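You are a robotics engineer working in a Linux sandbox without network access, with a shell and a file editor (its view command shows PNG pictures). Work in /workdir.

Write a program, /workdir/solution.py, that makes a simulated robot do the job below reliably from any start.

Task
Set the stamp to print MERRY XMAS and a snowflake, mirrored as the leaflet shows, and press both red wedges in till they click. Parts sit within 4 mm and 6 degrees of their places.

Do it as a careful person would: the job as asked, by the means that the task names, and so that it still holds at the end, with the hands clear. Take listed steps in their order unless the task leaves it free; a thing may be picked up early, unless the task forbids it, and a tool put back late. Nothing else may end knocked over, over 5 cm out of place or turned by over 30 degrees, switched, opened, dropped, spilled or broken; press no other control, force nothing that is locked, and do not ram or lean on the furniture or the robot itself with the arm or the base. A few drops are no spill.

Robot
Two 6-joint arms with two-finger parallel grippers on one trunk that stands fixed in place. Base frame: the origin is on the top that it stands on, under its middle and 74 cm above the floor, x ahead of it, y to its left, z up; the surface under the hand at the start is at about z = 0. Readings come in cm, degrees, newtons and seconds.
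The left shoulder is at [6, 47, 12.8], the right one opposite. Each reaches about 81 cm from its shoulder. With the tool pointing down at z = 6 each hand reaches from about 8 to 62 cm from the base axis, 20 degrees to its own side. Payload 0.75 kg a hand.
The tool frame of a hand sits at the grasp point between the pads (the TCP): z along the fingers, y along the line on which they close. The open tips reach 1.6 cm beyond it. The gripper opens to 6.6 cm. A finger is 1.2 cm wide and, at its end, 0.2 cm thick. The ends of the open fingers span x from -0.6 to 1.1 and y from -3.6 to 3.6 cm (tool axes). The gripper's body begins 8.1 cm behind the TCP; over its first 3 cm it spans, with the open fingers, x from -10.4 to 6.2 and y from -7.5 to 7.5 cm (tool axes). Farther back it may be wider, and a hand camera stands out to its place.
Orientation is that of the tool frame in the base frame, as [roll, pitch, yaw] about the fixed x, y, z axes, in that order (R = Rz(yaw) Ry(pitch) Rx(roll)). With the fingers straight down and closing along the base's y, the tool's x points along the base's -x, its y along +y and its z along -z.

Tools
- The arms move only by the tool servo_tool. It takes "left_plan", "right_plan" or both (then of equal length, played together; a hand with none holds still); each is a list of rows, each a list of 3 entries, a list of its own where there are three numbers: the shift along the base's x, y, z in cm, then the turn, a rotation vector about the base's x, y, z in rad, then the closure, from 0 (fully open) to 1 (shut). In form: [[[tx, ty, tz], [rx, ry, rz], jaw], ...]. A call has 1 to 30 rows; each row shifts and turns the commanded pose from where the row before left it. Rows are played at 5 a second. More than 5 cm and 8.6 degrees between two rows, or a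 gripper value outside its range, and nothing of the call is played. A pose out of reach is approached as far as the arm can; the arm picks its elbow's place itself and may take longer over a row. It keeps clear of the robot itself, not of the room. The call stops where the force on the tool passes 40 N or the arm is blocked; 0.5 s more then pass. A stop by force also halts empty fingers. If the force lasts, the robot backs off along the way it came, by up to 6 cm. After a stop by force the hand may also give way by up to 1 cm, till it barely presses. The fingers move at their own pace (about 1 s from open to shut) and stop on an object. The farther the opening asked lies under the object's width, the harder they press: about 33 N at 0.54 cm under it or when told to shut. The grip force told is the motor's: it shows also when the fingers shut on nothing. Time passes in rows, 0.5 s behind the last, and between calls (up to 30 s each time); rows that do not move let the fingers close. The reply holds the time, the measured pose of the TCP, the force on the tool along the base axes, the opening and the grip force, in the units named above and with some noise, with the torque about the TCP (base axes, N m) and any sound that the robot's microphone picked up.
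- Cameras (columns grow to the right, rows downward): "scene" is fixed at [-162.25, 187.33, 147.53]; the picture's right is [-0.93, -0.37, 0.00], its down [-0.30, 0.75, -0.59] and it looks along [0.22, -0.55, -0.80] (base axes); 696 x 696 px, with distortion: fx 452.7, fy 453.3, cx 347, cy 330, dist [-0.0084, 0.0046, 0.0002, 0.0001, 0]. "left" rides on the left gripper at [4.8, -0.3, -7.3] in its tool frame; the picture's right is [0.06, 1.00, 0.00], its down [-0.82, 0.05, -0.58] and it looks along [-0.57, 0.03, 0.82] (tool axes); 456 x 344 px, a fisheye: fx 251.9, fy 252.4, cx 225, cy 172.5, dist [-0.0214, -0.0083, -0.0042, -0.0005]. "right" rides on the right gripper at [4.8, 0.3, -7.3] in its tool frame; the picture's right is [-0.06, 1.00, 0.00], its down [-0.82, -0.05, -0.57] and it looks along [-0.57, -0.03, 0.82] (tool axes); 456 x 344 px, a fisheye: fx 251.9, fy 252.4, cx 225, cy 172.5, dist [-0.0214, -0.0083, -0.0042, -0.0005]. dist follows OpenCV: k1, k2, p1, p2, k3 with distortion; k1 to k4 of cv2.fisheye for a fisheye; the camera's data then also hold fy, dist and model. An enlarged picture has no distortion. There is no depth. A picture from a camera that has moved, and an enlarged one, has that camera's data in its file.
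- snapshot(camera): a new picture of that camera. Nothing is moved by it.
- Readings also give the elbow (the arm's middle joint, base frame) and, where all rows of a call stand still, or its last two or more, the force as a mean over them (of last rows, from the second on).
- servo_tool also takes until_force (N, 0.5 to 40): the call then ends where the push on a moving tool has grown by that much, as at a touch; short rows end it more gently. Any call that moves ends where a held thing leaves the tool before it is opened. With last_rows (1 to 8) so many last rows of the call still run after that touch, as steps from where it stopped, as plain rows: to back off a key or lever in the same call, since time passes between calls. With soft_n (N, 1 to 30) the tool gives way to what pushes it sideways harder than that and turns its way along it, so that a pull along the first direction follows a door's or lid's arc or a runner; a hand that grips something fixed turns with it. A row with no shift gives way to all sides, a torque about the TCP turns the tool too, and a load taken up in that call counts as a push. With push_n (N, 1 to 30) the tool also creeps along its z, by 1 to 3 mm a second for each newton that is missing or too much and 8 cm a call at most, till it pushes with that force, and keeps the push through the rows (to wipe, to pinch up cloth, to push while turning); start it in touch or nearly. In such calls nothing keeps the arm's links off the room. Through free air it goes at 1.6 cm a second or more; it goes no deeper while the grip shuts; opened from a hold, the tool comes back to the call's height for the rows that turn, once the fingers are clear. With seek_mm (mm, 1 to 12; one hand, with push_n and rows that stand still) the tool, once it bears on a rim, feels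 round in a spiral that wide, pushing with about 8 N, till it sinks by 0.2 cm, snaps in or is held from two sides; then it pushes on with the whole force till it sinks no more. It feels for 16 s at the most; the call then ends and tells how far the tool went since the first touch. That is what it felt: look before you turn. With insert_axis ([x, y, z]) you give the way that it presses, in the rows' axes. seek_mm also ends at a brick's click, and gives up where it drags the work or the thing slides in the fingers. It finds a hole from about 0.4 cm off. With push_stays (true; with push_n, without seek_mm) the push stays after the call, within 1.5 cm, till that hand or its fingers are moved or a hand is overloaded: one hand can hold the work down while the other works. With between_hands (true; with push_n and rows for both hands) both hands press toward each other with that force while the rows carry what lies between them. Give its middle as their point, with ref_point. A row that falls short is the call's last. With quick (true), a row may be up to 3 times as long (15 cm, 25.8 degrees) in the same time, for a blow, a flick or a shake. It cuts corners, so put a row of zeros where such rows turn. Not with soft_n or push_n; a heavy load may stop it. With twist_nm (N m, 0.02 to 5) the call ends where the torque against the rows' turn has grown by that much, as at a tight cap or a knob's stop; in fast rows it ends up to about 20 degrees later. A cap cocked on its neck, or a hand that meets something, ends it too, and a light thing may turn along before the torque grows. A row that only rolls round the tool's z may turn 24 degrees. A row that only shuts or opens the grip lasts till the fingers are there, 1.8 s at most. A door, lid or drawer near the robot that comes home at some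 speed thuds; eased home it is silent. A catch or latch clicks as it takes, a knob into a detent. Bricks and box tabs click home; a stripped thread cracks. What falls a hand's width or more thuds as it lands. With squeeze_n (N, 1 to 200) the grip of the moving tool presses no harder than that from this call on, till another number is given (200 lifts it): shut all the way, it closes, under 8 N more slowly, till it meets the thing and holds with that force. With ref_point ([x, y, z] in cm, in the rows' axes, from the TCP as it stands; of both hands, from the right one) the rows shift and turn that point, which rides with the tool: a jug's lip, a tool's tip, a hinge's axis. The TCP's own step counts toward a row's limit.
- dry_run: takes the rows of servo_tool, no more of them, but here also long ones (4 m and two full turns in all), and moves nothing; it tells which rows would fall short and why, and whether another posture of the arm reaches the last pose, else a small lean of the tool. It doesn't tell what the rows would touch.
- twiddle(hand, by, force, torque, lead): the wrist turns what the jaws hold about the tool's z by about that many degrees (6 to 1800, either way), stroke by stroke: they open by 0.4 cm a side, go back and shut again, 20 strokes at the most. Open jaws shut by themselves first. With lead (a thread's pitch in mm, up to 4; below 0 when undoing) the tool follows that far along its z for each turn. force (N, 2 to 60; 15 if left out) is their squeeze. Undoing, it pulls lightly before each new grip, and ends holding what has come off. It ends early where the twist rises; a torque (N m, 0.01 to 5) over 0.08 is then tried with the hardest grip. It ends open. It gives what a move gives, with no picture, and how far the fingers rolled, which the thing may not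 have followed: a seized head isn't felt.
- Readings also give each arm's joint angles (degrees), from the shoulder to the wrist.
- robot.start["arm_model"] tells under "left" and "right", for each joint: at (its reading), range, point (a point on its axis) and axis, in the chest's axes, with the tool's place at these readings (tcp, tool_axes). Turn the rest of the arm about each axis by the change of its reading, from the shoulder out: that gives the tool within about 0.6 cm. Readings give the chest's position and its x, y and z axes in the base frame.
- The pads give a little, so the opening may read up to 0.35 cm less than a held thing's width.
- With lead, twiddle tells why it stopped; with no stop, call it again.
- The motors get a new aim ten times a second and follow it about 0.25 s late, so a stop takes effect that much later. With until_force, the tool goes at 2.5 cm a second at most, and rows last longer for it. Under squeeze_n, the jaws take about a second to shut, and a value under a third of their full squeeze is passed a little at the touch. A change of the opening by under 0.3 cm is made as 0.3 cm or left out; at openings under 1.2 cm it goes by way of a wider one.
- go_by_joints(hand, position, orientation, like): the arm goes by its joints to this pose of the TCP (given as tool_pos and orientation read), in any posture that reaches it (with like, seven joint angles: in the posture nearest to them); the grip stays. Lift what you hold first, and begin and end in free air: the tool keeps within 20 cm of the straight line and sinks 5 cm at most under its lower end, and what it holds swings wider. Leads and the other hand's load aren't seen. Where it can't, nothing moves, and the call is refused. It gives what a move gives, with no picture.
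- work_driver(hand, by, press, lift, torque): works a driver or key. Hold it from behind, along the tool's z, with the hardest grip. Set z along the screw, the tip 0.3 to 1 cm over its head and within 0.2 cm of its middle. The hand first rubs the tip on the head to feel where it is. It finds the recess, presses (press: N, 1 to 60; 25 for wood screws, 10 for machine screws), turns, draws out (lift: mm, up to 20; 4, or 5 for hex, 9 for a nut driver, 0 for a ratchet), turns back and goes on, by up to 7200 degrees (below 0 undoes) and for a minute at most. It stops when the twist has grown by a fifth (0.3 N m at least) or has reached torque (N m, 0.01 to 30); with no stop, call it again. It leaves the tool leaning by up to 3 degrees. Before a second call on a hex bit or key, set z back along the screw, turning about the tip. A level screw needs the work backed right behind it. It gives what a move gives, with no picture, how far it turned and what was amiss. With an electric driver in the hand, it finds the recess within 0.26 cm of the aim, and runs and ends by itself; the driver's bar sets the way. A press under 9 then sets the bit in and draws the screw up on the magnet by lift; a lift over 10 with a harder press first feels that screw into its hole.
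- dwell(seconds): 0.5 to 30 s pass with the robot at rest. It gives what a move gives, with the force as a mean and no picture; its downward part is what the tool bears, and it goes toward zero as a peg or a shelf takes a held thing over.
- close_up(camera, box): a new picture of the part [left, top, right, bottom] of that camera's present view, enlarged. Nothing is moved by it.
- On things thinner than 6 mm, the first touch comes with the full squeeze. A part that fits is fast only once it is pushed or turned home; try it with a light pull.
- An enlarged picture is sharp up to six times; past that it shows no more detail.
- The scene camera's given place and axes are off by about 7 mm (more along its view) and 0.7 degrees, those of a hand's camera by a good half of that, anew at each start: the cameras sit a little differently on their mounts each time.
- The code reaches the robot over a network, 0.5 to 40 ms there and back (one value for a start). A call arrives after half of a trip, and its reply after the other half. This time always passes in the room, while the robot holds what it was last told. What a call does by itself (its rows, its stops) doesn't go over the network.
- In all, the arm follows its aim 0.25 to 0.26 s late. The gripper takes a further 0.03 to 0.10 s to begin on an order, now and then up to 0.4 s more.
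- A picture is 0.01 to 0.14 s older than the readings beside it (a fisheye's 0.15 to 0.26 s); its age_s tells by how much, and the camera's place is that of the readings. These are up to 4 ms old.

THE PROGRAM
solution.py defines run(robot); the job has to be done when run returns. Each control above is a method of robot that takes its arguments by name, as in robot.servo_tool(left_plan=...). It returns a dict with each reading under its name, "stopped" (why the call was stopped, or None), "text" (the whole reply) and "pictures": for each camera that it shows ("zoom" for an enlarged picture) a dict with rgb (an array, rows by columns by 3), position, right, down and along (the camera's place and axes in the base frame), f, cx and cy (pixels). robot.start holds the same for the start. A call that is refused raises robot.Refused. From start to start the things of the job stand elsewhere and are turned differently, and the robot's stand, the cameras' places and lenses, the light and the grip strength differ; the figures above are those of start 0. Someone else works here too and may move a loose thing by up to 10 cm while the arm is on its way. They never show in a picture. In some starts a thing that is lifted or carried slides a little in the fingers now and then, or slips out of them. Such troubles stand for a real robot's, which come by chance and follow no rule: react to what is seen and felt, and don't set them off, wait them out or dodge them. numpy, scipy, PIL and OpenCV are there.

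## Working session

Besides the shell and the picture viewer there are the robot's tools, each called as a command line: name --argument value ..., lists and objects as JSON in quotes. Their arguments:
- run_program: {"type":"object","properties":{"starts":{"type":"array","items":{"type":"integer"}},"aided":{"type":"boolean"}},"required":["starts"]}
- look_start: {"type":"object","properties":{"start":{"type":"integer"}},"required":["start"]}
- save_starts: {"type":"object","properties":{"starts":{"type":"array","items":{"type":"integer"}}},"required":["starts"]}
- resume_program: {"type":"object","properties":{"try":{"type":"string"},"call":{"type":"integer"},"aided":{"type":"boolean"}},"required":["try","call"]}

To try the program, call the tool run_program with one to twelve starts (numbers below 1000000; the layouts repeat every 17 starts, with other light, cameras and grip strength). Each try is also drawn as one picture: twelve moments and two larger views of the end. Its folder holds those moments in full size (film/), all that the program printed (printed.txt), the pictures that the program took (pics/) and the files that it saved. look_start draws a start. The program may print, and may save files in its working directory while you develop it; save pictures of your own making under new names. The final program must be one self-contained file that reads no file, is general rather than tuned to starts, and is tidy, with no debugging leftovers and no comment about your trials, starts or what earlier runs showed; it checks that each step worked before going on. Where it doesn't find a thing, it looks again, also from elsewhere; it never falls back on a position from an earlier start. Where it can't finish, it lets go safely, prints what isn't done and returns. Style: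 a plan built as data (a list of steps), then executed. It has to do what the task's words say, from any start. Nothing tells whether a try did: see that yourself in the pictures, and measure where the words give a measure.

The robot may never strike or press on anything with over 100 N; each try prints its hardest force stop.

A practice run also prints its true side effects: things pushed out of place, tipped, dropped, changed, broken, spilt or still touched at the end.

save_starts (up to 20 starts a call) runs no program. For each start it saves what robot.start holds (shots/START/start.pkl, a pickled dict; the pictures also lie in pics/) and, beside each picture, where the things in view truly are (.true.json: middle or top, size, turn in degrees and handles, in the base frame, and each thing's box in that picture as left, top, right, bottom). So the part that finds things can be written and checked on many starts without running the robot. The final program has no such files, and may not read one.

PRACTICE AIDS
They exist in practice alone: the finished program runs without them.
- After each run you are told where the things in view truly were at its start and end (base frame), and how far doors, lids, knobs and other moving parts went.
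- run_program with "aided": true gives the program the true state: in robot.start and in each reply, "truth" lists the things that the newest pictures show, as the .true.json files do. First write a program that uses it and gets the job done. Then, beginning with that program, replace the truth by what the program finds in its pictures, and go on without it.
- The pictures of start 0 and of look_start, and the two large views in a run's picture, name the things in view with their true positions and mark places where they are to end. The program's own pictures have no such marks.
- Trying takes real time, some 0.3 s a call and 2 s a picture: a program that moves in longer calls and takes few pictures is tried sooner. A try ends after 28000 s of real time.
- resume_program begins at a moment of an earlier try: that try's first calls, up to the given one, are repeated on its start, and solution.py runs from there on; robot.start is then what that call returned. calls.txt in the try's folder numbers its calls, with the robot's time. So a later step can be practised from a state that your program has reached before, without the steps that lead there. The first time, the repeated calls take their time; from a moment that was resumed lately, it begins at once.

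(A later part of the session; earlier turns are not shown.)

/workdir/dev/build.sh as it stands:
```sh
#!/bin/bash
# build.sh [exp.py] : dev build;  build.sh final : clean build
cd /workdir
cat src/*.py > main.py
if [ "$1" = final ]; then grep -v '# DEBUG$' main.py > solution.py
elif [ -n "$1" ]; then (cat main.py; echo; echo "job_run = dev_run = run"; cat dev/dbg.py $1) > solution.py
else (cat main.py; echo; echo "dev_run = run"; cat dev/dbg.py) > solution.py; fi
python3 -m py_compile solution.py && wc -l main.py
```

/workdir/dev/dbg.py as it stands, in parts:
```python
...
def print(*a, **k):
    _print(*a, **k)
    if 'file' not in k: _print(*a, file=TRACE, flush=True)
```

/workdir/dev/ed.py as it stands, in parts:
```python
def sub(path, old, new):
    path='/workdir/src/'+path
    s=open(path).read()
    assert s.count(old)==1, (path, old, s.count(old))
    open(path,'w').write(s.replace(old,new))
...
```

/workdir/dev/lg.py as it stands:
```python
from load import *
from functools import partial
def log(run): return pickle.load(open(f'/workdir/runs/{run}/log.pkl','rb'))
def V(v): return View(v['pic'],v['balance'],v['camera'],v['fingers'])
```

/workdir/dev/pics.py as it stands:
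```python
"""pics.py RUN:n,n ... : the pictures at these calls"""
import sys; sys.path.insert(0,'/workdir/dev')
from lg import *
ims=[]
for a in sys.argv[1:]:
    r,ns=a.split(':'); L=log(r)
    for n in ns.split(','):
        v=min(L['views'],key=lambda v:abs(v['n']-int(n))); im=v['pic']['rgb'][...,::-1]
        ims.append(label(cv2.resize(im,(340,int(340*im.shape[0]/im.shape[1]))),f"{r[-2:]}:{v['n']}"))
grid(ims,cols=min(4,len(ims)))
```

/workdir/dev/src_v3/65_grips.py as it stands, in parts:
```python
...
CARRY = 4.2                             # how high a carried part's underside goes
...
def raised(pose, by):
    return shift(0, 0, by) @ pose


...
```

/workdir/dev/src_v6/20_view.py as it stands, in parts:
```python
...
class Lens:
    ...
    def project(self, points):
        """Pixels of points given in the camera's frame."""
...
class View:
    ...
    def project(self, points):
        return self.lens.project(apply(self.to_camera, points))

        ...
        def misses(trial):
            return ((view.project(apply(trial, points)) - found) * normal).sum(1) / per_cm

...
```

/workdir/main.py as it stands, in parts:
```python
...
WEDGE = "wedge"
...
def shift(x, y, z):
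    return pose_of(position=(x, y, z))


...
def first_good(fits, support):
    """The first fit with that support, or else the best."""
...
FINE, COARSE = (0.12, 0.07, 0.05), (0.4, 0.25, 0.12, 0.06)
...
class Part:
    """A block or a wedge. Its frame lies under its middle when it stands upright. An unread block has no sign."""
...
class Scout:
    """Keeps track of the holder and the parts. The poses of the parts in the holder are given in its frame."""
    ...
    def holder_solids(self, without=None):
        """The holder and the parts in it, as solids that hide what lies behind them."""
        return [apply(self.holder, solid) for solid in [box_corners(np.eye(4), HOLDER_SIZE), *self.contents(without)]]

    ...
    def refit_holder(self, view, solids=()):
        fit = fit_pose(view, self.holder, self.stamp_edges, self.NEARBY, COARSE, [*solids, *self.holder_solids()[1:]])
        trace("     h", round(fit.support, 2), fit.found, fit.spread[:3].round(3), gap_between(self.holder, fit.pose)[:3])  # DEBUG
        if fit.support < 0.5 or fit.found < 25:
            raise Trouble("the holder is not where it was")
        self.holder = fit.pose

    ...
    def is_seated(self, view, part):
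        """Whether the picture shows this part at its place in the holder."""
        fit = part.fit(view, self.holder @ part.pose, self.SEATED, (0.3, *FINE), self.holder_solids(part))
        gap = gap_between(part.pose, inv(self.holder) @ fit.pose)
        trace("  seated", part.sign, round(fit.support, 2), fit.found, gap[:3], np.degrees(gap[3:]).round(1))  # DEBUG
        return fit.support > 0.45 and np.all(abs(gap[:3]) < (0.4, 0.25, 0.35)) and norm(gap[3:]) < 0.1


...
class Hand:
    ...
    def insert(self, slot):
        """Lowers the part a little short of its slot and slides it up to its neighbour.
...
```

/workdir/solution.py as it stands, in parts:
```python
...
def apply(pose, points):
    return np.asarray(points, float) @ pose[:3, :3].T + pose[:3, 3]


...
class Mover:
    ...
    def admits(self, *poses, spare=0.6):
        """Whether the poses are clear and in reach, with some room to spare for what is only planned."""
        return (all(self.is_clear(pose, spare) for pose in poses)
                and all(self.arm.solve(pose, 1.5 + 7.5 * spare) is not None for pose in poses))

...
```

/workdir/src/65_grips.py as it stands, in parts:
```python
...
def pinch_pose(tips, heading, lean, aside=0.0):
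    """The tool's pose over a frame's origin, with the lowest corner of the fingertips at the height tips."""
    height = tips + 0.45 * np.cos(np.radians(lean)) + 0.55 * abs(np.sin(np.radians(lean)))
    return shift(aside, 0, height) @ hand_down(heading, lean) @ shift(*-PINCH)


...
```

```bash
cd /workdir && awk '$1>=1700 && $1<=1790' runs/030_start78/trace.txt | grep -E "seated (M|\*|S)|     h |survey|stray" | cut -c1-110; python3 dev/pics.py 030_start78:1718,1721,1725,1729,1777,1780,1784,1875
```

```text
1715 survey w
1718      h 0.72 221 [0.01 0.01 0.02] [ 0.   -0.05 -0.03]
1718   seated M 0.21 18 [0.06 0.   0.  ] [-0.1  0.1  0.4]
1718   seated S 0.91 83 [-0.17  0.01  0.03] [-0.  -0.3  0.3]
1718   seated * 0.33 20 [ 0.04 -0.01 -0.  ] [-0.2 -0.1  0.1]
1721      h 0.73 222 [0.01 0.01 0.02] [-0.02 -0.05 -0.04]
1721   seated M 0.21 18 [ 0.06 -0.    0.  ] [-0.   0.1  0.4]
1721   seated * 0.3 18 [ 0.04 -0.   -0.  ] [-0.2 -0.   0.2]
1725      h 0.7 295 [0.01 0.01 0.02] [0.05 0.07 0.07]
1725   seated M 1.0 74 [-0.15  0.02 -0.01] [-0.8  0.  -0.1]
1725   seated * 0.26 16 [ 0.04 -0.02  0.  ] [ 0.1 -0.  -0.2]
1729      h 0.76 233 [0.01 0.01 0.02] [-0.01 -0.05 -0.06]
1729   seated * 0.3 18 [ 0.05  0.   -0.  ] [-0.2 -0.   0.2]
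1733      h 0.67 270 [0.01 0.01 0.02] [0.01 0.   0.06]
1736      h 0.66 188 [0.02 0.01 0.03] [-0.06 -0.   -0.05]
1739      h 0.6 182 [0.01 0.02 0.02] [ 0.04 -0.03  0.01]
1742      h 0.63 196 [0.02 0.01 0.03] [-0.02  0.07 -0.03]
1745      h 0.67 243 [0.01 0.02 0.02] [ 0.04 -0.02  0.06]
1745   stray 424 410 [-4.47 -3.29  1.84] [-1.71 -1.28  4.1 ]
1774 survey *w
1777      h 0.74 231 [0.01 0.01 0.02] [-0.02  0.03 -0.02]
1777   seated M 0.2 17 [ 0.05 -0.01  0.  ] [0.  0.1 0.4]
1777   seated S 0.86 84 [-0.17  0.01  0.03] [ 0.  -0.3  0.1]
1780      h 0.74 232 [0.01 0.01 0.02] [-0.02 -0.1  -0.04]
1780   seated M 0.2 17 [0.06 0.   0.  ] [-0.1  0.1  0.3]
1784      h 0.74 303 [0.01 0.01 0.02] [0.01 0.12 0.06]
1784   seated M 1.0 74 [-0.15  0.03 -0.01] [-0.7  0.1 -0.1]
```

View /workdir/dev/a.png

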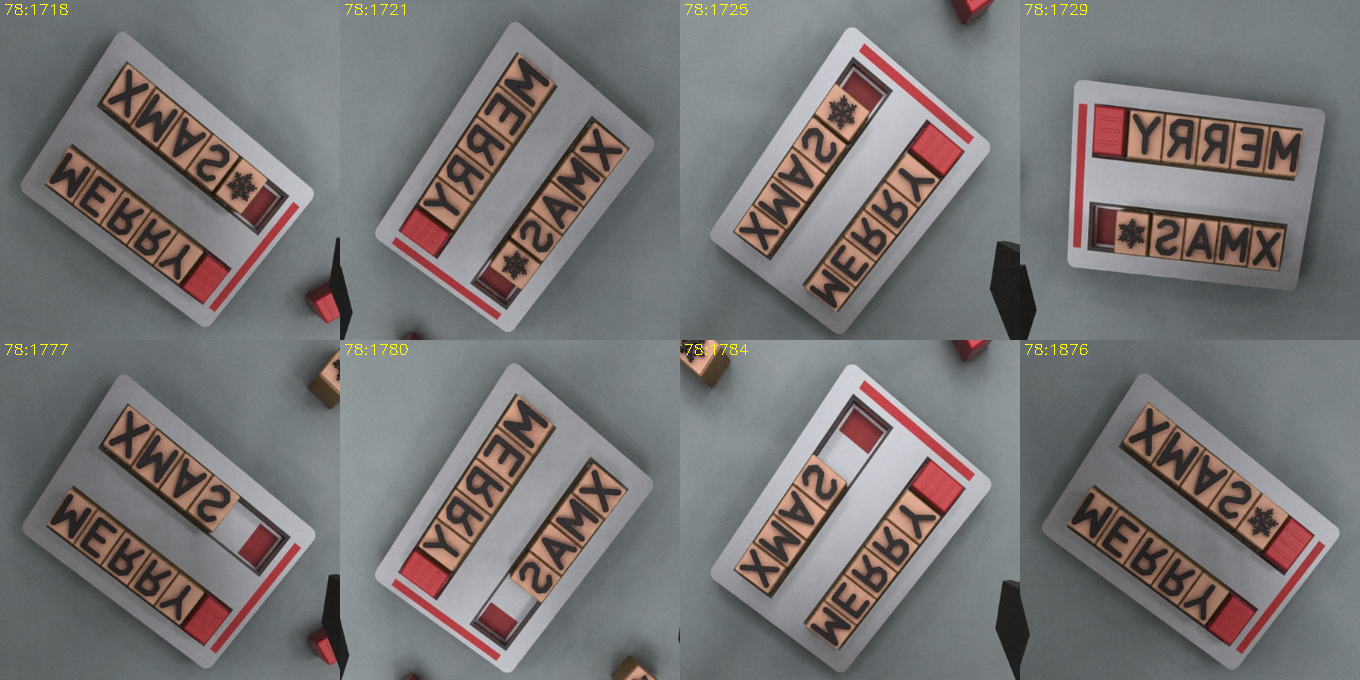

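```bash
cd /workdir && python3 - <<'E'
import sys; sys.path.insert(0,'dev')
from ed import *
sub('60_scout.py','''        fit = part.fit(view, self.holder @ part.pose, self.SEATED, (0.3, *FINE), self.holder_solids(part))
''','''        guesses = (self.holder @ shift(x, 0, 0) @ part.pose for x in (0, -0.15, -0.3, 0.15))
        fit = first_good((part.fit(view, guess, self.SEATED, (0.3, *FINE), self.holder_solids(part)) for guess in guesses), 0.7)
''')
E
cat src/*.py > main.py; cat dev/lg.py dev/held.py | head -60
```

```text
from load import *
from functools import partial
def log(run): return pickle.load(open(f'/workdir/runs/{run}/log.pkl','rb'))
def V(v): return View(v['pic'],v['balance'],v['camera'],v['fingers'])
"""held.py RUN n n n : draw the held part's fit (state of the following view) over the views"""
import sys; sys.path.insert(0,'/workdir/dev')
from lg import *
def held(run,ns):
    L=log(run); ims=[]
    for i,v in enumerate(L['views']):
        if v['n'] in ns:
            view=V(v); im=bgr(view); st=L['views'][min(i+1,len(L['views'])-1)]['state']; h=v['state']['held']
            if h:
                part=Part(h[0],v['pose']@inv(st['grip'])); draw(view,part.pose,part.edges,im=im)
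            ims.append(cv2.resize(label(im,f"{run[4:]} {v['n']}"),(440,440)))
    return ims
if __name__=='__main__':
    ims=[]
    for a in sys.argv[1:]:
        run,ns=a.split(':'); ims+=held(run,[int(x) for x in ns.split(',')])
    grid(ims,4)
```

```bash
cd /workdir && cat dev/load.py | head -30; cat > dev/seat.py <<'E'
"""seat.py RUN.. : replay the seated check on the logged overview pictures"""
import sys,glob; sys.path.insert(0,'/workdir/dev')
from lg import *
import load
out=[]
g=Scout.is_seated.__globals__
g['trace']=lambda *a: out.append(a)
for run in sys.argv[1:]:
  for d in sorted(glob.glob(f'/workdir/runs/{run}_start*')):
    L=log(d.split('/')[-1]); res=[]; bad=[]
    for v in L['views']:
        if not ({'unseated','inspect'}&set(v['who'])): continue
        st=v['state']; s=Scout.__new__(Scout); s.holder=st['holder']; s.placed=[Part(a,b) for a,b,_ in st['placed']]; s.loose=[]
        view=V(v)
        try: s.refit_holder(view)
        except Trouble: bad.append((v['n'],'holder')); continue
        for p in s.placed:
            ok=s.is_seated(view,p); a=out[-1]
            if p.sign!=WEDGE: res.append(a[2])
            if not ok: bad.append((v['n'],p.sign,float(a[2]),float(a[4][0].round(2))))
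    print(d.split('/')[-1],len(res),'min',sorted(np.round(res,2).tolist())[:4],bad[:12])
E
python3 dev/seat.py 030 029 024
```

```text
import glob,sys,pickle,json,time
sys.path.insert(0,'/workdir/dev')
_src=''.join(open(f).read() for f in sorted(glob.glob('/workdir/src/*.py')))
open('/workdir/main.py','w').write(_src)
exec(compile(_src,'/workdir/main.py','exec'))
np.set_printoptions(precision=2,suppress=True,linewidth=200)
def bgr(view,scale=1): return cv2.resize(np.clip(view.rgb[:,:,::-1]*1.2,0,255).astype(np.uint8),None,fx=scale,fy=scale)
def draw(view,pose,edges_from,reach=0.05,scale=1,im=None,solids=()):
    im=bgr(view,scale) if im is None else im
    edges=edges_from(apply(inv(pose),view.eye)); edges=edges[view.shows(apply(pose,edges[:,:3]),solids)]
    if not len(edges): return im
    f,n,g=find_edges(view,pose,edges,reach); u=view.project(apply(pose,edges[:,:3]))
    for a,b,ok in zip(u,f,g):
        if abs(a).max()<3000: cv2.circle(im,tuple(np.round((a+.5)*scale-.5).astype(int).tolist()),1,(0,255,0) if ok and norm(a-b)<1.5 else (0,255,255) if ok else (255,0,255),-1)
    return im
def draw_fingers(view,im,scale=1):
    for c in view.fingers: cv2.polylines(im,[cv2.convexHull(np.int32(view.project(c)*scale))],True,(255,128,0))
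    return im
def grid(ims,cols=4,out='/workdir/dev/a.png'):
    ims=list(ims); h=max(i.shape[0] for i in ims); w=max(i.shape[1] for i in ims)
    ims=[np.pad(i,((0,h-i.shape[0]),(0,w-i.shape[1]),(0,0))) for i in ims]
    while len(ims)%cols: ims.append(ims[0]*0)
    cv2.imwrite(out,np.vstack([np.hstack(ims[i:i+cols]) for i in range(0,len(ims),cols)]))
def label(im,t): cv2.putText(im,str(t),(3,14),0,.5,(0,255,255),1); return im
TRUTH={}
def trace(*a): print(*a)
030_start74 46 min [0.89, 0.89, 0.92, 0.97] []
030_start75 51 min [0.92, 0.93, 0.94, 0.96] []
030_start76 56 min [0.87, 0.89, 0.9, 0.9] []
030_start78 121 min [0.85, 0.86, 0.88, 0.88] []
030_start79 55 min [0.95, 0.96, 0.97, 0.99] []
030_start80 50 min [0.89, 0.92, 0.92, 0.95] []
029_start71 10 min [0.95, 0.99, 0.99, 1.0] []
029_start73 10 min [0.9, 0.97, 0.98, 0.98] []
029_start74 70 min [0.0, 0.0, 0.08, 0.1] [(1738, '*', 0.08, -0.4), (1745, '*', 0.13, -0.43), (1752, '*', 0.0, -0.0), (1759, '*', 0.0, -0.0), (1766, '*', 0.13, -0.39), (1773, '*', 0.1, -0.39), (1780, '*', 0.15, -0.03)]
029_start75 0 min [] []
029_start76 70 min [0.0, 0.1, 0.1, 0.1] [(1679, '*', 0.1, -0.43), (1686, '*', 0.1, -0.45), (1693, '*', 0.13, -0.45), (1700, '*', 0.0, -0.0), (1707, '*', 0.11, -0.45), (1714, '*', 0.1, -0.45), (1721, '*', 0.1, -0.42)]
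029_start77 10 min [0.95, 0.97, 1.0, 1.0] []
024_start51 10 min [0.95, 0.98, 0.98, 0.99] []
024_start53 10 min [0.97, 0.97, 0.98, 0.99] []
024_start55 10 min [0.92, 0.97, 0.97, 0.99] []
024_start57 10 min [0.95, 1.0, 1.0, 1.0] []
024_start59 10 min [0.89, 1.0, 1.0, 1.0] []
024_start60 10 min [0.99, 1.0, 1.0, 1.0] []
024_start61 10 min [0.95, 0.96, 0.97, 0.98] []
024_start62 10 min [0.97, 1.0, 1.0, 1.0] []
024_start64 10 min [0.97, 0.99, 1.0, 1.0] []
024_start65 10 min [0.95, 1.0, 1.0, 1.0] []
024_start66 10 min [0.98, 1.0, 1.0, 1.0] []
024_start67 10 min [0.98, 1.0, 1.0, 1.0] []
```

```bash
cd /workdir && rm -rf dev/src_v7 && cp -r src dev/src_v7 && dev/build.sh final && wc -l solution.py && grep -n -i -E "trace|truth|debug|open\(|pickle|start [0-9]|layout|trial" solution.py; python3 -m pyflakes solution.py 2>&1 | head; python3 - <<'E'
import ast,re,collections
src=open('/workdir/solution.py').read(); t=ast.parse(src)
names=collections.Counter()
for n in ast.walk(t):
    if isinstance(n,ast.Name) and isinstance(n.ctx,ast.Load): names[n.id]+=1
    if isinstance(n,ast.Attribute) and isinstance(n.ctx,ast.Load): names[n.attr]+=1
defs=[]
for n in ast.walk(t):
    if isinstance(n,(ast.FunctionDef,ast.ClassDef)): defs.append(n.name)
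    if isinstance(n,ast.Name) and isinstance(n.ctx,ast.Store): defs.append(n.id)
    if isinstance(n,ast.Attribute) and isinstance(n.ctx,ast.Store): defs.append(n.attr)
    if isinstance(n,(ast.Import,ast.ImportFrom)): defs+= [a.asname or a.name for a in n.names]
print('never read:',sorted({d for d in defs if not names[d]}))
for f in ast.walk(t):
    if isinstance(f,ast.FunctionDef):
        loads={n.id for n in ast.walk(f) if isinstance(n,ast.Name) and isinstance(n.ctx,ast.Load)}
        st={n.id for n in ast.walk(f) if isinstance(n,ast.Name) and isinstance(n.ctx,ast.Store)}|{a.arg for a in f.args.args}
        u=st-loads-{'_','self'}
        if u: print(f.name,u)
print('long lines',[(i+1,len(l)) for i,l in enumerate(src.split('\n')) if len(l)>125])
E
```

```text
1790 main.py
1768 solution.py
261:        def misses(trial):
262:            return ((view.project(apply(trial, points)) - found) * normal).sum(1) / per_cm
549:        trials = []
562:                trials.append(part.fit(view, guess, level_slack(guess), (0.2, *FINE), solids))
563:        trials = [fit for fit in trials if fit.support > 0.5 and fit.found > 28]
564:        parts += [Part(sign, max(trials, key=lambda fit: fit.support).pose)] if trials else []
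python3.13: No module named pyflakes
never read: ['_', '__init__']
long lines [(715, 126), (1121, 126), (1197, 128), (1282, 129), (1285, 135)]
```

```bash
cd /workdir && for n in 715 1121 1197 1282 1285; do sed -n ${n}p solution.py; done; grep -n "calibrate\|misses" src/60_scout.py; sed -n '/^def attempt/,$p' solution.py
```

```text
        """One straight move towards goal; the aim first crosses each joint's play, which in the shoulder grows with reach."""
        """Points that fill a part which has fallen on or against the holder, or None: the space that all views show taken."""
        fit = first_good((part.fit(view, guess, self.SEATED, (0.3, *FINE), self.holder_solids(part)) for guess in guesses), 0.7)
        grips = [pinch_pose(0.85, heading, lean, aside) for lean in (0, -12, 12) for aside in (0, -2, 2) for heading in (0, 180)]
                     if self.mover.admits(holder @ raised(grip, CARRY), holder @ grip, pose @ grip, pose @ raised(grip, CARRY))), None)
105:    def calibrate(self):
116:                    misses = self.arm.calibrate(sightings)
118:        trace("cal", misses.round(2))  # DEBUG
119:        if len(sightings) < 5 or misses.max() > 0.4:
def attempt(job, step, tries=7):
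    for number in range(tries):
        try:
            if number:
                job.recover()
            step.action(job, *step.arguments)
            return True
        except (Trouble, job.robot.Refused, ValueError) as trouble:
            print(f"While {step.what}: {trouble}.")
    return False


def run(robot):
    job, left = Job(robot), list(PLAN)
    while left and attempt(job, left[0]):
        left.pop(0)
    if not attempt(job, LEAVING):
        left.append(LEAVING)
    print("Not done: " + "; ".join(step.what for step in left) + "." if left else "The stamp is set and locked.")
```

```bash
cd /workdir && python3 - <<'E'
import sys; sys.path.insert(0,'dev')
from ed import *
sub('40_arm.py','''"""One straight move towards goal; the aim first crosses each joint's play, which in the shoulder grows with reach."""''',
 '''"""One straight move towards goal. The aim first crosses each joint's play; the shoulder's grows with reach."""''')
sub('60_scout.py','''"""Points that fill a part which has fallen on or against the holder, or None: the space that all views show taken."""''',
 '''"""Points that fill a part which lies on or against the holder, or None: the space that no view shows empty."""''')
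sub('60_scout.py','''        fit = first_good((part.fit(view, guess, self.SEATED, (0.3, *FINE), self.holder_solids(part)) for guess in guesses), 0.7)
''','''        solids = self.holder_solids(part)
        fit = first_good((part.fit(view, guess, self.SEATED, (0.3, *FINE), solids) for guess in guesses), 0.7)
''')
sub('65_grips.py','''        grips = [pinch_pose(0.85, heading, lean, aside) for lean in (0, -12, 12) for aside in (0, -2, 2) for heading in (0, 180)]
''','''        grips = [pinch_pose(0.85, heading, lean, aside)
                 for lean, aside, heading in itertools.product((0, -12, 12), (0, -2, 2), (0, 180))]
''')
sub('65_grips.py','''                     if self.mover.admits(holder @ raised(grip, CARRY), holder @ grip, pose @ grip, pose @ raised(grip, CARRY))), None)
''','''                     if self.mover.admits(*(at @ raised(grip, by) for at in (holder, pose) for by in (0, CARRY)))), None)
''')
sub('20_view.py','''        def misses(trial):
            return ((view.project(apply(trial, points)) - found) * normal).sum(1) / per_cm''','''        def misses(at):
            return ((view.project(apply(at, points)) - found) * normal).sum(1) / per_cm''')
s=open('src/35_find.py').read().replace('trials','fits'); open('src/35_find.py','w').write(s)
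E
dev/build.sh final && awk 'length>125' solution.py; grep -c trial solution.py; rm -rf dev/src_v7 && cp -r src dev/src_v7; md5sum solution.py
```

```text
1792 main.py
0
a78a6b63060462b2f39985f76bc1d45e  solution.py
```

run_program --starts '[102,103,104,105,106,107,108,109,110]'

```text
start 102: the program ran to its end; ended at 825 s after 776 calls; force stops 0; side effects: none; picture: runs/031_start102/film.png
truly, at the start (base frame, cm): type holder middle [18.3, -33.8, 0.8], turned -12.0 degrees; letter m block middle [39.5, -6.2, 1.3], turned 153.0 degrees; letter e block middle [36.5, -27.0, 1.3], turned 42.0 degrees; letter r block middle [41.6, -21.0, 1.3], turned 64.0 degrees; letter r block middle [28.0, -26.9, 1.3], turned -83.0 degrees; letter y block middle [25.6, -11.9, 1.3], turned 2.0 degrees; letter x block middle [12.1, -10.0, 1.3], turned 98.0 degrees; letter m block middle [24.4, -22.5, 1.3], turned 136.0 degrees; letter a block middle [28.6, -21.5, 1.3], turned -16.0 degrees; letter s block middle [35.7, -19.7, 1.3], turned 29.0 degrees; snowflake block middle [23.2, -50.4, 1.3], turned 142.0 degrees; red wedge middle [23.4, -42.6, 0.7], turned 118.0 degrees; red wedge middle [46.9, -18.3, 0.7], turned 160.0 degrees; thick rainbow tag middle [40.5, 49.3, 2.3], turned -90.0 degrees; rainbow trimmings board middle [34.0, 46.0, 1.1], turned -90.0 degrees; sample card middle [43.5, 27.5, 0.5], turned -90.0 degrees
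truly, at the end (base frame, cm): type holder middle [20.2, -30.6, 0.8], turned -30.0 degrees; letter m block middle [21.2, -33.7, 1.9], turned -30.0 degrees; letter e block middle [23.4, -29.8, 1.9], turned -30.0 degrees; letter r block middle [20.5, -28.3, 1.9], turned -30.0 degrees; letter r block middle [22.0, -29.1, 1.9], turned -30.0 degrees; letter y block middle [19.2, -27.5, 1.9], turned -29.0 degrees; letter x block middle [22.6, -34.5, 1.9], turned -30.0 degrees; letter m block middle [24.7, -30.6, 1.9], turned -30.0 degrees; letter a block middle [19.8, -32.9, 1.9], turned -30.0 degrees; letter s block middle [18.4, -32.2, 1.9], turned -30.0 degrees; snowflake block middle [17.0, -31.4, 1.9], turned -30.0 degrees; red wedge middle [17.7, -26.7, 1.7], turned -30.0 degrees; red wedge middle [15.6, -30.5, 1.7], turned -30.0 degrees; thick rainbow tag middle [40.5, 49.3, 2.3], turned -90.0 degrees; rainbow trimmings board middle [34.0, 46.0, 1.1], turned -90.0 degrees; sample card middle [43.5, 27.5, 0.5], turned -90.0 degrees
The stamp is set and locked.

start 103: the program ran to its end; ended at 869 s after 753 calls; force stops 0; side effects: none; picture: runs/031_start103/film.png
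truly, at the start (base frame, cm): type holder middle [38.0, -21.6, 0.8], turned 1.0 degrees; letter m block middle [24.6, -9.4, 1.3], turned -174.0 degrees; letter e block middle [32.1, -13.2, 1.3], turned -124.0 degrees; letter r block middle [27.5, -2.5, 1.3], turned -5.0 degrees; letter r block middle [24.1, -23.6, 1.3], turned -174.0 degrees; letter y block middle [29.5, -54.3, 1.3], turned 107.0 degrees; letter x block middle [26.3, -30.0, 1.3], turned -68.0 degrees; letter m block middle [25.2, -34.2, 1.3], turned -68.0 degrees; letter a block middle [35.4, -40.4, 1.3], turned -159.0 degrees; letter s block middle [44.5, -4.5, 1.3], turned -74.0 degrees; snowflake block middle [35.9, -35.4, 1.3], turned -66.0 degrees; red wedge middle [40.6, -30.6, 0.7], turned 28.0 degrees; red wedge middle [18.4, -33.6, 0.7], turned 105.0 degrees; thick rainbow tag middle [40.5, 49.3, 2.3], turned -90.0 degrees; rainbow trimmings board middle [34.0, 46.0, 1.1], turned -90.0 degrees; sample card middle [43.5, 27.5, 0.5], turned -90.0 degrees
truly, at the end (base frame, cm): type holder middle [38.0, -21.6, 0.8], turned 1.0 degrees; letter m block middle [40.4, -23.7, 1.9], turned 1.0 degrees; letter e block middle [40.3, -19.3, 1.9], turned 1.0 degrees; letter r block middle [37.2, -19.4, 1.9], turned 1.0 degrees; letter r block middle [38.8, -19.4, 1.9], turned 1.0 degrees; letter y block middle [35.6, -19.5, 1.9], turned 1.0 degrees; letter x block middle [42.0, -23.7, 1.9], turned -179.0 degrees; letter m block middle [41.9, -19.3, 1.9], turned 1.0 degrees; letter a block middle [38.9, -23.8, 1.9], turned 1.0 degrees; letter s block middle [37.3, -23.8, 1.9], turned -179.0 degrees; snowflake block middle [35.7, -23.8, 1.9], turned -179.0 degrees; red wedge middle [34.0,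 -23.9, 1.7], turned -179.0 degrees; red wedge middle [33.9, -19.5, 1.7], turned 1.0 degrees; thick rainbow tag middle [40.5, 49.3, 2.3], turned -90.0 degrees; rainbow trimmings board middle [34.0, 46.0, 1.1], turned -90.0 degrees; sample card middle [43.5, 27.5, 0.5], turned -90.0 degrees
The stamp is set and locked.

start 104: the program ran to its end; ended at 863 s after 732 calls; force stops 0; side effects: none; picture: runs/031_start104/film.png
truly, at the start (base frame, cm): type holder middle [33.9, -16.8, 0.8], turned 164.0 degrees; letter m block middle [29.3, -36.7, 1.3], turned 98.0 degrees; letter e block middle [21.9, -36.3, 1.3], turned 22.0 degrees; letter r block middle [48.3, -2.1, 1.3], turned 15.0 degrees; letter r block middle [42.3, -6.5, 1.3], turned 160.0 degrees; letter y block middle [43.2, -25.6, 1.3], turned -67.0 degrees; letter x block middle [22.5, -6.2, 1.3], turned -117.0 degrees; letter m block middle [29.1, -46.6, 1.3], turned 16.0 degrees; letter a block middle [35.0, -5.5, 1.3], turned 176.0 degrees; letter s block middle [16.7, -16.1, 1.3], turned -148.0 degrees; snowflake block middle [20.4, -22.0, 1.3], turned 55.0 degrees; red wedge middle [23.4, -32.0, 0.7], turned 14.0 degrees; red wedge middle [46.6, -15.9, 0.7], turned 82.0 degrees; gold joy topper middle [25.5, 9.0, 2.5], turned -90.0 degrees; burgundy trimmings board middle [34.0, 9.0, 1.1], turned -90.0 degrees; gold jewel middle [33.0, 13.0, 2.5], turned -90.0 degrees
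truly, at the end (base frame, cm): type holder middle [33.9, -16.8, 0.8], turned 164.0 degrees; letter m block middle [29.4, -17.8, 1.9], turned 164.0 degrees; letter e block middle [31.0, -18.2, 1.9], turned 164.0 degrees; letter r block middle [34.0, -19.1, 1.9], turned 164.0 degrees; letter r block middle [32.5, -18.7, 1.9], turned 164.0 degrees; letter y block middle [35.5, -19.6, 1.9], turned 164.0 degrees; letter x block middle [30.7, -13.6, 1.9], turned -16.0 degrees; letter m block middle [32.2, -14.0, 1.9], turned 164.0 degrees; letter a block middle [33.7, -14.5, 1.9], turned 164.0 degrees; letter s block middle [35.2, -14.9, 1.9], turned -16.0 degrees; snowflake block middle [36.8, -15.3, 1.9], turned 164.0 degrees; red wedge middle [37.2, -20.0, 1.7], turned -16.0 degrees; red wedge middle [38.4, -15.8, 1.7], turned -16.0 degrees; rainbow trimmings board middle [34.0, 46.0, 1.1], turned -90.0 degrees; thick rainbow tag middle [40.5, 49.3, 2.3], turned -90.0 degrees; sample card middle [43.5, 27.5, 0.5], turned -90.0 degrees
While setting E in row 1: a part is not where it was.
The stamp is set and locked.

start 105: the program ran to its end; ended at 813 s after 712 calls; force stops 0; side effects: none; picture: runs/031_start105/film.png
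truly, at the start (base frame, cm): type holder middle [29.5, -21.5, 0.8], turned -94.0 degrees; letter m block middle [32.7, -11.4, 1.3], turned -153.0 degrees; letter e block middle [39.0, -37.7, 1.3], turned -164.0 degrees; letter r block middle [45.6, -1.2, 1.3], turned -100.0 degrees; letter r block middle [35.3, -34.8, 1.3], turned -82.0 degrees; letter y block middle [38.7, -28.4, 1.3], turned -3.0 degrees; letter x block middle [21.5, -24.9, 1.3], turned -69.0 degrees; letter m block middle [9.9, -23.7, 1.3], turned -96.0 degrees; letter a block middle [26.7, -30.5, 1.3], turned 10.0 degrees; letter s block middle [43.8, -27.8, 1.3], turned 136.0 degrees; snowflake block middle [13.7, -30.6, 1.3], turned -104.0 degrees; red wedge middle [29.0, -1.4, 0.7], turned -62.0 degrees; red wedge middle [39.4, -10.1, 0.7], turned -131.0 degrees; thick rainbow tag middle [40.5, 49.3, 2.3], turned -90.0 degrees; rainbow trimmings board middle [34.0, 46.0, 1.1], turned -90.0 degrees; sample card middle [43.5, 27.5, 0.5], turned -90.0 degrees
truly, at the end (base frame, cm): type holder middle [29.5, -21.5, 0.8], turned -94.0 degrees; letter m block middle [27.1, -23.8, 1.9], turned -93.0 degrees; letter e block middle [31.5, -24.0, 1.9], turned -94.0 degrees; letter r block middle [31.7, -20.9, 1.9], turned -94.0 degrees; letter r block middle [31.6, -22.5, 1.9], turned -94.0 degrees; letter y block middle [31.8, -19.3, 1.9], turned -94.0 degrees; letter x block middle [27.0, -25.3, 1.9], turned 87.0 degrees; letter m block middle [31.4, -25.6, 1.9], turned -94.0 degrees; letter a block middle [27.2, -22.2, 1.9], turned -93.0 degrees; letter s block middle [27.3, -20.6, 1.9], turned -93.0 degrees; snowflake block middle [27.4, -19.0, 1.9], turned 87.0 degrees; red wedge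 middle [27.5, -17.3, 1.7], turned 87.0 degrees; red wedge middle [31.9, -17.6, 1.7], turned 87.0 degrees; thick rainbow tag middle [40.5, 49.3, 2.3], turned -90.0 degrees; rainbow trimmings board middle [34.0, 46.0, 1.1], turned -90.0 degrees; sample card middle [43.5, 27.5, 0.5], turned -90.0 degrees
The stamp is set and locked.

start 106: the program ran to its end; ended at 846 s after 731 calls; force stops 0; side effects: none; picture: runs/031_start106/film.png
truly, at the start (base frame, cm): type holder middle [39.2, -19.7, 0.8], turned -74.0 degrees; letter m block middle [14.5, -35.8, 1.3], turned 140.0 degrees; letter e block middle [22.5, -15.0, 1.3], turned -143.0 degrees; letter r block middle [23.7, -2.1, 1.3], turned 51.0 degrees; letter r block middle [48.3, -15.6, 1.3], turned 30.0 degrees; letter y block middle [30.2, -19.4, 1.3], turned 44.0 degrees; letter x block middle [26.0, -6.7, 1.3], turned 134.0 degrees; letter m block middle [39.2, -39.9, 1.3], turned 18.0 degrees; letter a block middle [43.2, -9.6, 1.3], turned 72.0 degrees; letter s block middle [30.0, -11.6, 1.3], turned 110.0 degrees; snowflake block middle [19.2, -22.6, 1.3], turned -166.0 degrees; red wedge middle [27.6, -25.0, 0.7], turned 144.0 degrees; red wedge middle [26.7, -32.6, 0.7], turned -179.0 degrees; gold joy topper middle [25.5, 9.0, 2.5], turned -90.0 degrees; thick burgundy tag middle [40.5, 5.7, 2.3], turned -90.0 degrees; burgundy trimmings board middle [34.0, 9.0, 1.1], turned -90.0 degrees
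truly, at the end (base frame, cm): type holder middle [39.2, -19.7, 0.8], turned -74.0 degrees; letter m block middle [42.5, -22.9, 1.9], turned -74.0 degrees; letter e block middle [42.0, -21.4, 1.9], turned -74.0 degrees; letter r block middle [41.1, -18.4, 1.9], turned -74.0 degrees; letter r block middle [41.5, -19.9, 1.9], turned -74.0 degrees; letter y block middle [40.6, -16.9, 1.9], turned -74.0 degrees; letter x block middle [38.1, -24.1, 1.9], turned -74.0 degrees; letter m block middle [37.7, -22.6, 1.9], turned -74.0 degrees; letter a block middle [37.3, -21.0, 1.9], turned -74.0 degrees; letter s block middle [36.8, -19.5, 1.9], turned -74.0 degrees; snowflake block middle [36.4, -18.0, 1.9], turned 106.0 degrees; red wedge middle [36.0, -16.4, 1.7], turned -73.0 degrees; red wedge middle [40.2, -15.2, 1.7], turned 107.0 degrees; rainbow trimmings board middle [34.0, 46.0, 1.1], turned -90.0 degrees; thick rainbow tag middle [40.5, 49.3, 2.3], turned -90.0 degrees; sample card middle [43.5, 27.5, 0.5], turned -90.0 degrees
While setting Y in row 1: a part is not where it was.
The stamp is set and locked.

start 107: the program ran to its end; ended at 866 s after 758 calls; force stops 0; side effects: none; picture: runs/031_start107/film.png
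truly, at the start (base frame, cm): type holder middle [39.8, -23.3, 0.8], turned -77.0 degrees; letter m block middle [25.2, -19.8, 1.3], turned 5.0 degrees; letter e block middle [27.7, -28.7, 1.3], turned -96.0 degrees; letter r block middle [12.8, -23.8, 1.3], turned -92.0 degrees; letter r block middle [40.2, -33.3, 1.3], turned -9.0 degrees; letter y block middle [43.9, -38.7, 1.3], turned -69.0 degrees; letter x block middle [45.6, -0.8, 1.3], turned 161.0 degrees; letter m block middle [32.9, -44.2, 1.3], turned 110.0 degrees; letter a block middle [21.7, -12.4, 1.3], turned 74.0 degrees; letter s block middle [16.9, -27.8, 1.3], turned 81.0 degrees; snowflake block middle [27.9, -42.6, 1.3], turned 118.0 degrees; red wedge middle [10.4, -31.9, 0.7], turned 48.0 degrees; red wedge middle [45.2, -43.6, 0.7], turned -81.0 degrees; thick rainbow tag middle [40.5, 49.3, 2.3], turned -90.0 degrees; rainbow trimmings board middle [34.0, 46.0, 1.1], turned -90.0 degrees; sample card middle [43.5, 27.5, 0.5], turned -90.0 degrees
truly, at the end (base frame, cm): type holder middle [39.8, -23.3, 0.8], turned -77.0 degrees; letter m block middle [42.8, -26.7, 1.9], turned -77.0 degrees; letter e block middle [42.5, -25.2, 1.9], turned -77.0 degrees; letter r block middle [41.7, -22.1, 1.9], turned -77.0 degrees; letter r block middle [42.1, -23.6, 1.9], turned -77.0 degrees; letter y block middle [41.4, -20.5, 1.9], turned -77.0 degrees; letter x block middle [38.5, -27.7, 1.9], turned -77.0 degrees; letter m block middle [38.1, -26.1, 1.9], turned -77.0 degrees; letter a block middle [37.8, -24.6, 1.9], turned -77.0 degrees; letter s block middle [37.5, -23.1, 1.9], turned -77.0 degrees; snowflake block middle [37.1, -21.5, 1.9], turned -77.0 degrees; red wedge middle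 [41.0, -18.9, 1.7], turned -76.0 degrees; red wedge middle [36.7, -19.8, 1.7], turned 102.0 degrees; thick rainbow tag middle [40.5, 49.3, 2.3], turned -90.0 degrees; rainbow trimmings board middle [34.0, 46.0, 1.1], turned -90.0 degrees; sample card middle [43.5, 27.5, 0.5], turned -90.0 degrees
The stamp is set and locked.

start 108: the program ran to its end; ended at 827 s after 709 calls; force stops 0; side effects: none; picture: runs/031_start108/film.png
truly, at the start (base frame, cm): type holder middle [20.1, -9.2, 0.8], turned -112.0 degrees; letter m block middle [32.1, -22.6, 1.3], turned -8.0 degrees; letter e block middle [46.8, -28.8, 1.3], turned -20.0 degrees; letter r block middle [38.3, -22.9, 1.3], turned -100.0 degrees; letter r block middle [41.3, -42.2, 1.3], turned -44.0 degrees; letter y block middle [21.7, -19.9, 1.3], turned -86.0 degrees; letter x block middle [44.6, -12.5, 1.3], turned 18.0 degrees; letter m block middle [41.6, -31.8, 1.3], turned 126.0 degrees; letter a block middle [27.1, -26.4, 1.3], turned 105.0 degrees; letter s block middle [30.8, -18.7, 1.3], turned -20.0 degrees; snowflake block middle [32.1, -40.5, 1.3], turned -32.0 degrees; red wedge middle [47.7, -24.5, 0.7], turned 140.0 degrees; red wedge middle [33.5, -1.0, 0.7], turned 134.0 degrees; gold joy topper middle [25.5, 9.0, 2.5], turned -90.0 degrees; burgundy trimmings board middle [34.0, 9.0, 1.1], turned -90.0 degrees; thick burgundy tag middle [40.5, 5.7, 2.3], turned -90.0 degrees
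truly, at the end (base frame, cm): type holder middle [20.1, -9.2, 0.8], turned -112.0 degrees; letter m block middle [20.7, -13.7, 1.9], turned -112.0 degrees; letter e block middle [21.2, -12.3, 1.9], turned -112.0 degrees; letter r block middle [21.8, -10.8, 1.9], turned -112.0 degrees; letter r block middle [22.4, -9.3, 1.9], turned -112.0 degrees; letter y block middle [23.0, -7.9, 1.9], turned -112.0 degrees; letter x block middle [16.6, -12.1, 1.9], turned -112.0 degrees; letter m block middle [17.2, -10.6, 1.9], turned -112.0 degrees; letter a block middle [17.8, -9.2, 1.9], turned -112.0 degrees; letter s block middle [18.4, -7.7, 1.9], turned 68.0 degrees; snowflake block middle [18.9, -6.2, 1.9], turned 68.0 degrees; red wedge middle [23.7, -6.3, 1.7], turned 68.0 degrees; red wedge middle [19.6, -4.6, 1.7], turned -112.0 degrees; rainbow trimmings board middle [34.0, 46.0, 1.1], turned -90.0 degrees; thick rainbow tag middle [40.5, 49.3, 2.3], turned -90.0 degrees; sample card middle [43.5, 27.5, 0.5], turned -90.0 degrees
While setting the wedge in row 1: stopped in row 9 (right hand): the held thing left the tool.
The stamp is set and locked.

start 109: the program ran to its end; ended at 19 s after 15 calls; force stops 0; side effects: none; picture: runs/031_start109/film.png
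truly, at the start (base frame, cm): type holder middle [27.1, -35.1, 0.8], turned 101.0 degrees; letter m block middle [12.3, -21.9, 1.3], turned 173.0 degrees; letter e block middle [26.6, -5.4, 1.3], turned -56.0 degrees; letter r block middle [8.2, -29.4, 1.3], turned 155.0 degrees; letter r block middle [36.7, -42.1, 1.3], turned 172.0 degrees; letter y block middle [43.3, -39.5, 1.3], turned -41.0 degrees; letter x block middle [32.6, -18.5, 1.3], turned 29.0 degrees; letter m block middle [43.3, -56.1, 1.3], turned 124.0 degrees; letter a block middle [26.3, -24.9, 1.3], turned -70.0 degrees; letter s block middle [34.8, -11.6, 1.3], turned 146.0 degrees; snowflake block middle [25.1, -46.0, 1.3], turned 66.0 degrees; red wedge middle [17.0, -21.2, 0.7], turned -47.0 degrees; red wedge middle [41.7, -25.3, 0.7], turned -9.0 degrees; gold joy topper middle [25.5, 9.0, 2.5], turned -90.0 degrees; thick burgundy tag middle [40.5, 5.7, 2.3], turned -90.0 degrees; burgundy trimmings board middle [34.0, 9.0, 1.1], turned -90.0 degrees
truly, at the end (base frame, cm): type holder middle [27.1, -35.1, 0.8], turned 101.0 degrees; letter m block middle [12.3, -21.9, 1.3], turned 173.0 degrees; letter e block middle [26.6, -5.4, 1.3], turned -56.0 degrees; letter r block middle [8.2, -29.4, 1.3], turned 155.0 degrees; letter r block middle [36.7, -42.1, 1.3], turned 172.0 degrees; letter y block middle [43.3, -39.5, 1.3], turned -41.0 degrees; letter x block middle [32.6, -18.5, 1.3], turned 29.0 degrees; letter m block middle [43.3, -56.1, 1.3], turned 124.0 degrees; letter a block middle [26.3, -24.9, 1.3], turned -70.0 degrees; letter s block middle [34.8, -11.6, 1.3], turned 146.0 degrees; snowflake block middle [25.1, -46.0, 1.3], turned 66.0 degrees; red wedge middle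 [17.0, -21.2, 0.7], turned -47.0 degrees; red wedge middle [41.7, -25.3, 0.7], turned -9.0 degrees; thick burgundy tag middle [40.5, 5.7, 2.3], turned -90.0 degrees; gold jewel middle [33.0, 13.0, 2.5], turned -90.0 degrees; burgundy trimmings board middle [34.0, 9.0, 1.1], turned -90.0 degrees
While moving the left hand aside: the left hand is in the way.
While moving the left hand aside: the left hand is in the way.
While moving the left hand aside: the left hand is in the way.
While moving the left hand aside: the left hand is in the way.
While moving the left hand aside: the left hand is in the way.
While moving the left hand aside: the left hand is in the way.
While moving the left hand aside: the left hand is in the way.
Not done: moving the left hand aside; finding the holder and the leaflet; finding the parts; making room over the holder; setting M in row 1; setting E in row 1; setting R in row 1; setting R in row 1; setting Y in row 1; setting X in row 2; setting M in row 2; setting A in row 2; setting S in row 2; setting * in row 2; checking the blocks; setting the wedge in row 1; pressing the wedge in row 1 till it clicks; setting the wedge in row 2; pressing the wedge in row 2 till it clicks; checking the stamp.

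start 110: the program ran to its end; ended at 781 s after 691 calls; force stops 0; side effects: none; picture: runs/031_start110/film.png
truly, at the start (base frame, cm): type holder middle [31.6, -17.9, 0.8], turned -120.0 degrees; letter m block middle [29.8, -48.9, 1.3], turned -119.0 degrees; letter e block middle [40.1, -38.0, 1.3], turned -36.0 degrees; letter r block middle [19.1, -1.7, 1.3], turned 159.0 degrees; letter r block middle [22.1, -21.4, 1.3], turned -130.0 degrees; letter y block middle [14.7, -27.5, 1.3], turned 30.0 degrees; letter x block middle [43.3, -18.5, 1.3], turned -7.0 degrees; letter m block middle [31.8, -32.4, 1.3], turned -55.0 degrees; letter a block middle [14.0, -14.0, 1.3], turned 85.0 degrees; letter s block middle [44.7, -10.7, 1.3], turned 89.0 degrees; snowflake block middle [17.4, -36.4, 1.3], turned 53.0 degrees; red wedge middle [25.5, -3.1, 0.7], turned 98.0 degrees; red wedge middle [33.5, -39.4, 0.7], turned 40.0 degrees; thick rainbow tag middle [40.5, 49.3, 2.3], turned -90.0 degrees; rainbow trimmings board middle [34.0, 46.0, 1.1], turned -90.0 degrees; sample card middle [43.5, 27.5, 0.5], turned -90.0 degrees
truly, at the end (base frame, cm): type holder middle [31.6, -17.9, 0.8], turned -120.0 degrees; letter m block middle [28.5, -18.9, 1.9], turned -120.0 degrees; letter e block middle [32.3, -21.1, 1.9], turned -120.0 degrees; letter r block middle [33.9, -18.4, 1.9], turned -120.0 degrees; letter r block middle [33.1, -19.7, 1.9], turned -120.0 degrees; letter y block middle [34.7, -17.0, 1.9], turned -120.0 degrees; letter x block middle [27.7, -20.3, 1.9], turned 60.0 degrees; letter m block middle [31.6, -22.5, 1.9], turned -120.0 degrees; letter a block middle [29.3, -17.6, 1.9], turned -120.0 degrees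; letter s block middle [30.0, -16.2, 1.9], turned -120.0 degrees; snowflake block middle [30.8, -14.8, 1.9], turned 60.0 degrees; red wedge middle [31.7, -13.3, 1.7], turned -119.0 degrees; red wedge middle [35.5, -15.5, 1.7], turned -120.0 degrees; thick rainbow tag middle [40.5, 49.3, 2.3], turned -90.0 degrees; rainbow trimmings board middle [34.0, 46.0, 1.1], turned -90.0 degrees; sample card middle [43.5, 27.5, 0.5], turned -90.0 degrees
While setting the wedge in row 2: stopped in row 5 (right hand): the held thing left the tool.
The stamp is set and locked.
```

```bash
cd /workdir && ls runs/031_start109 runs/031_start109/pics | head -30; cut -c1-900 runs/031_start109/calls.txt | head -8; python3 - <<'E'
import pickle
for n in range(17):
    s=pickle.load(open(f'/workdir/shots/{n}/start.pkl','rb'))
    print(n, s['left_tool_pos'], s['left_orientation'], s['left_joint angles'], s['right_tool_pos'])
E
```

```text
runs/031_start109:
calls.txt
film
film.png
pics
printed.txt
solution.py

runs/031_start109/pics:
000_left.json
000_left.png
000_right.json
000_right.png
000_scene.json
000_scene.png
1 4.5 s servo_tool
2 5.7 s servo_tool
3 6.4 s servo_tool
4 7.6 s servo_tool
5 8.3 s servo_tool
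6 9.4 s servo_tool
7 10.2 s servo_tool
8 11.3 s servo_tool
0 [39.41, 46.84, 20.16] [179.9, -1.2, 180.0] [0.3, -3.7, 0.0, 99.4, -0.1, 85.5, 0.2] [30.99, -46.55, 33.53]
1 [39.48, 47.12, 23.88] [180.0, -1.2, 179.9] [-0.2, -3.8, 0.0, 92.5, 0.0, 92.6, -0.4] [27.15, -35.28, 24.72]
2 [28.69, 1.12, 20.86] [178.8, -0.6, 179.4] [63.7, 36.4, 0.0, 39.2, 0.1, 105.7, 63.0] [28.05, -21.67, 32.72]
3 [39.42, 46.89, 20.18] [179.9, -1.2, 179.8] [0.3, -3.7, 0.0, 99.4, -0.1, 85.5, 0.1] [35.69, -37.39, 30.83]
4 [39.43, 46.98, 20.17] [179.9, -1.2, -179.8] [0.1, -3.7, 0.0, 99.4, -0.1, 85.5, 0.2] [30.42, -41.83, 32.42]
5 [39.56, 47.12, 26.35] [180.0, -1.2, 179.9] [-0.2, -3.4, 0.0, 87.2, 0.0, 97.4, -0.4] [26.65, -35.98, 27.0]
6 [28.74, 0.07, 20.83] [178.8, -0.6, 179.6] [64.1, 40.6, 0.0, 31.8, 0.1, 109.1, 63.7] [45.33, -38.04, 21.09]
7 [39.63, 47.13, 29.35] [-179.9, -1.1, -180.0] [-0.2, -2.4, 0.0, 80.3, 0.1, 103.2, -0.2] [30.38, -36.69, 29.95]
8 [28.71, -0.02, 20.84] [178.8, -0.7, 179.5] [64.2, 41.0, 0.0, 31.1, 0.1, 109.4, 63.7] [31.18, -45.52, 25.31]
9 [39.69, 46.94, 29.43] [179.9, -1.1, -179.8] [0.1, -2.3, 0.0, 80.0, -0.1, 103.5, 0.2] [30.59, -44.15, 30.03]
10 [39.55, 47.11, 26.36] [-179.9, -1.1, 180.0] [-0.2, -3.4, 0.0, 87.2, 0.1, 97.4, -0.3] [29.65, -33.31, 27.01]
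11 [39.54, 47.17, 24.3] [180.0, -1.1, -179.9] [-0.3, -3.8, 0.0, 91.6, 0.0, 93.3, -0.3] [30.17, -32.94, 24.89]
12 [39.61, 46.82, 28.24] [179.9, -1.1, -180.0] [0.3, -2.8, 0.0, 82.9, -0.1, 101.1, 0.3] [38.04, -43.03, 28.98]
13 [28.83, -1.18, 20.45] [178.5, -0.7, 179.6] [64.7, 50.6, 0.0, 13.3, 0.1, 117.8, 64.2] [35.53, -47.05, 25.34]
14 [28.7, -0.03, 20.87] [178.8, -0.6, 179.5] [64.2, 41.1, 0.0, 30.7, 0.1, 109.5, 63.7] [26.63, -36.64, 27.22]
15 [39.57, 46.87, 24.49] [179.9, -1.1, -180.0] [0.3, -3.8, 0.0, 91.2, -0.1, 93.7, 0.3] [33.6, -40.53, 25.1]
16 [39.47, 47.02, 20.22] [179.9, -1.1, 179.7] [0.0, -3.7, 0.0, 99.3, -0.1, 85.5, -0.3] [27.44, -31.63, 33.83]
```

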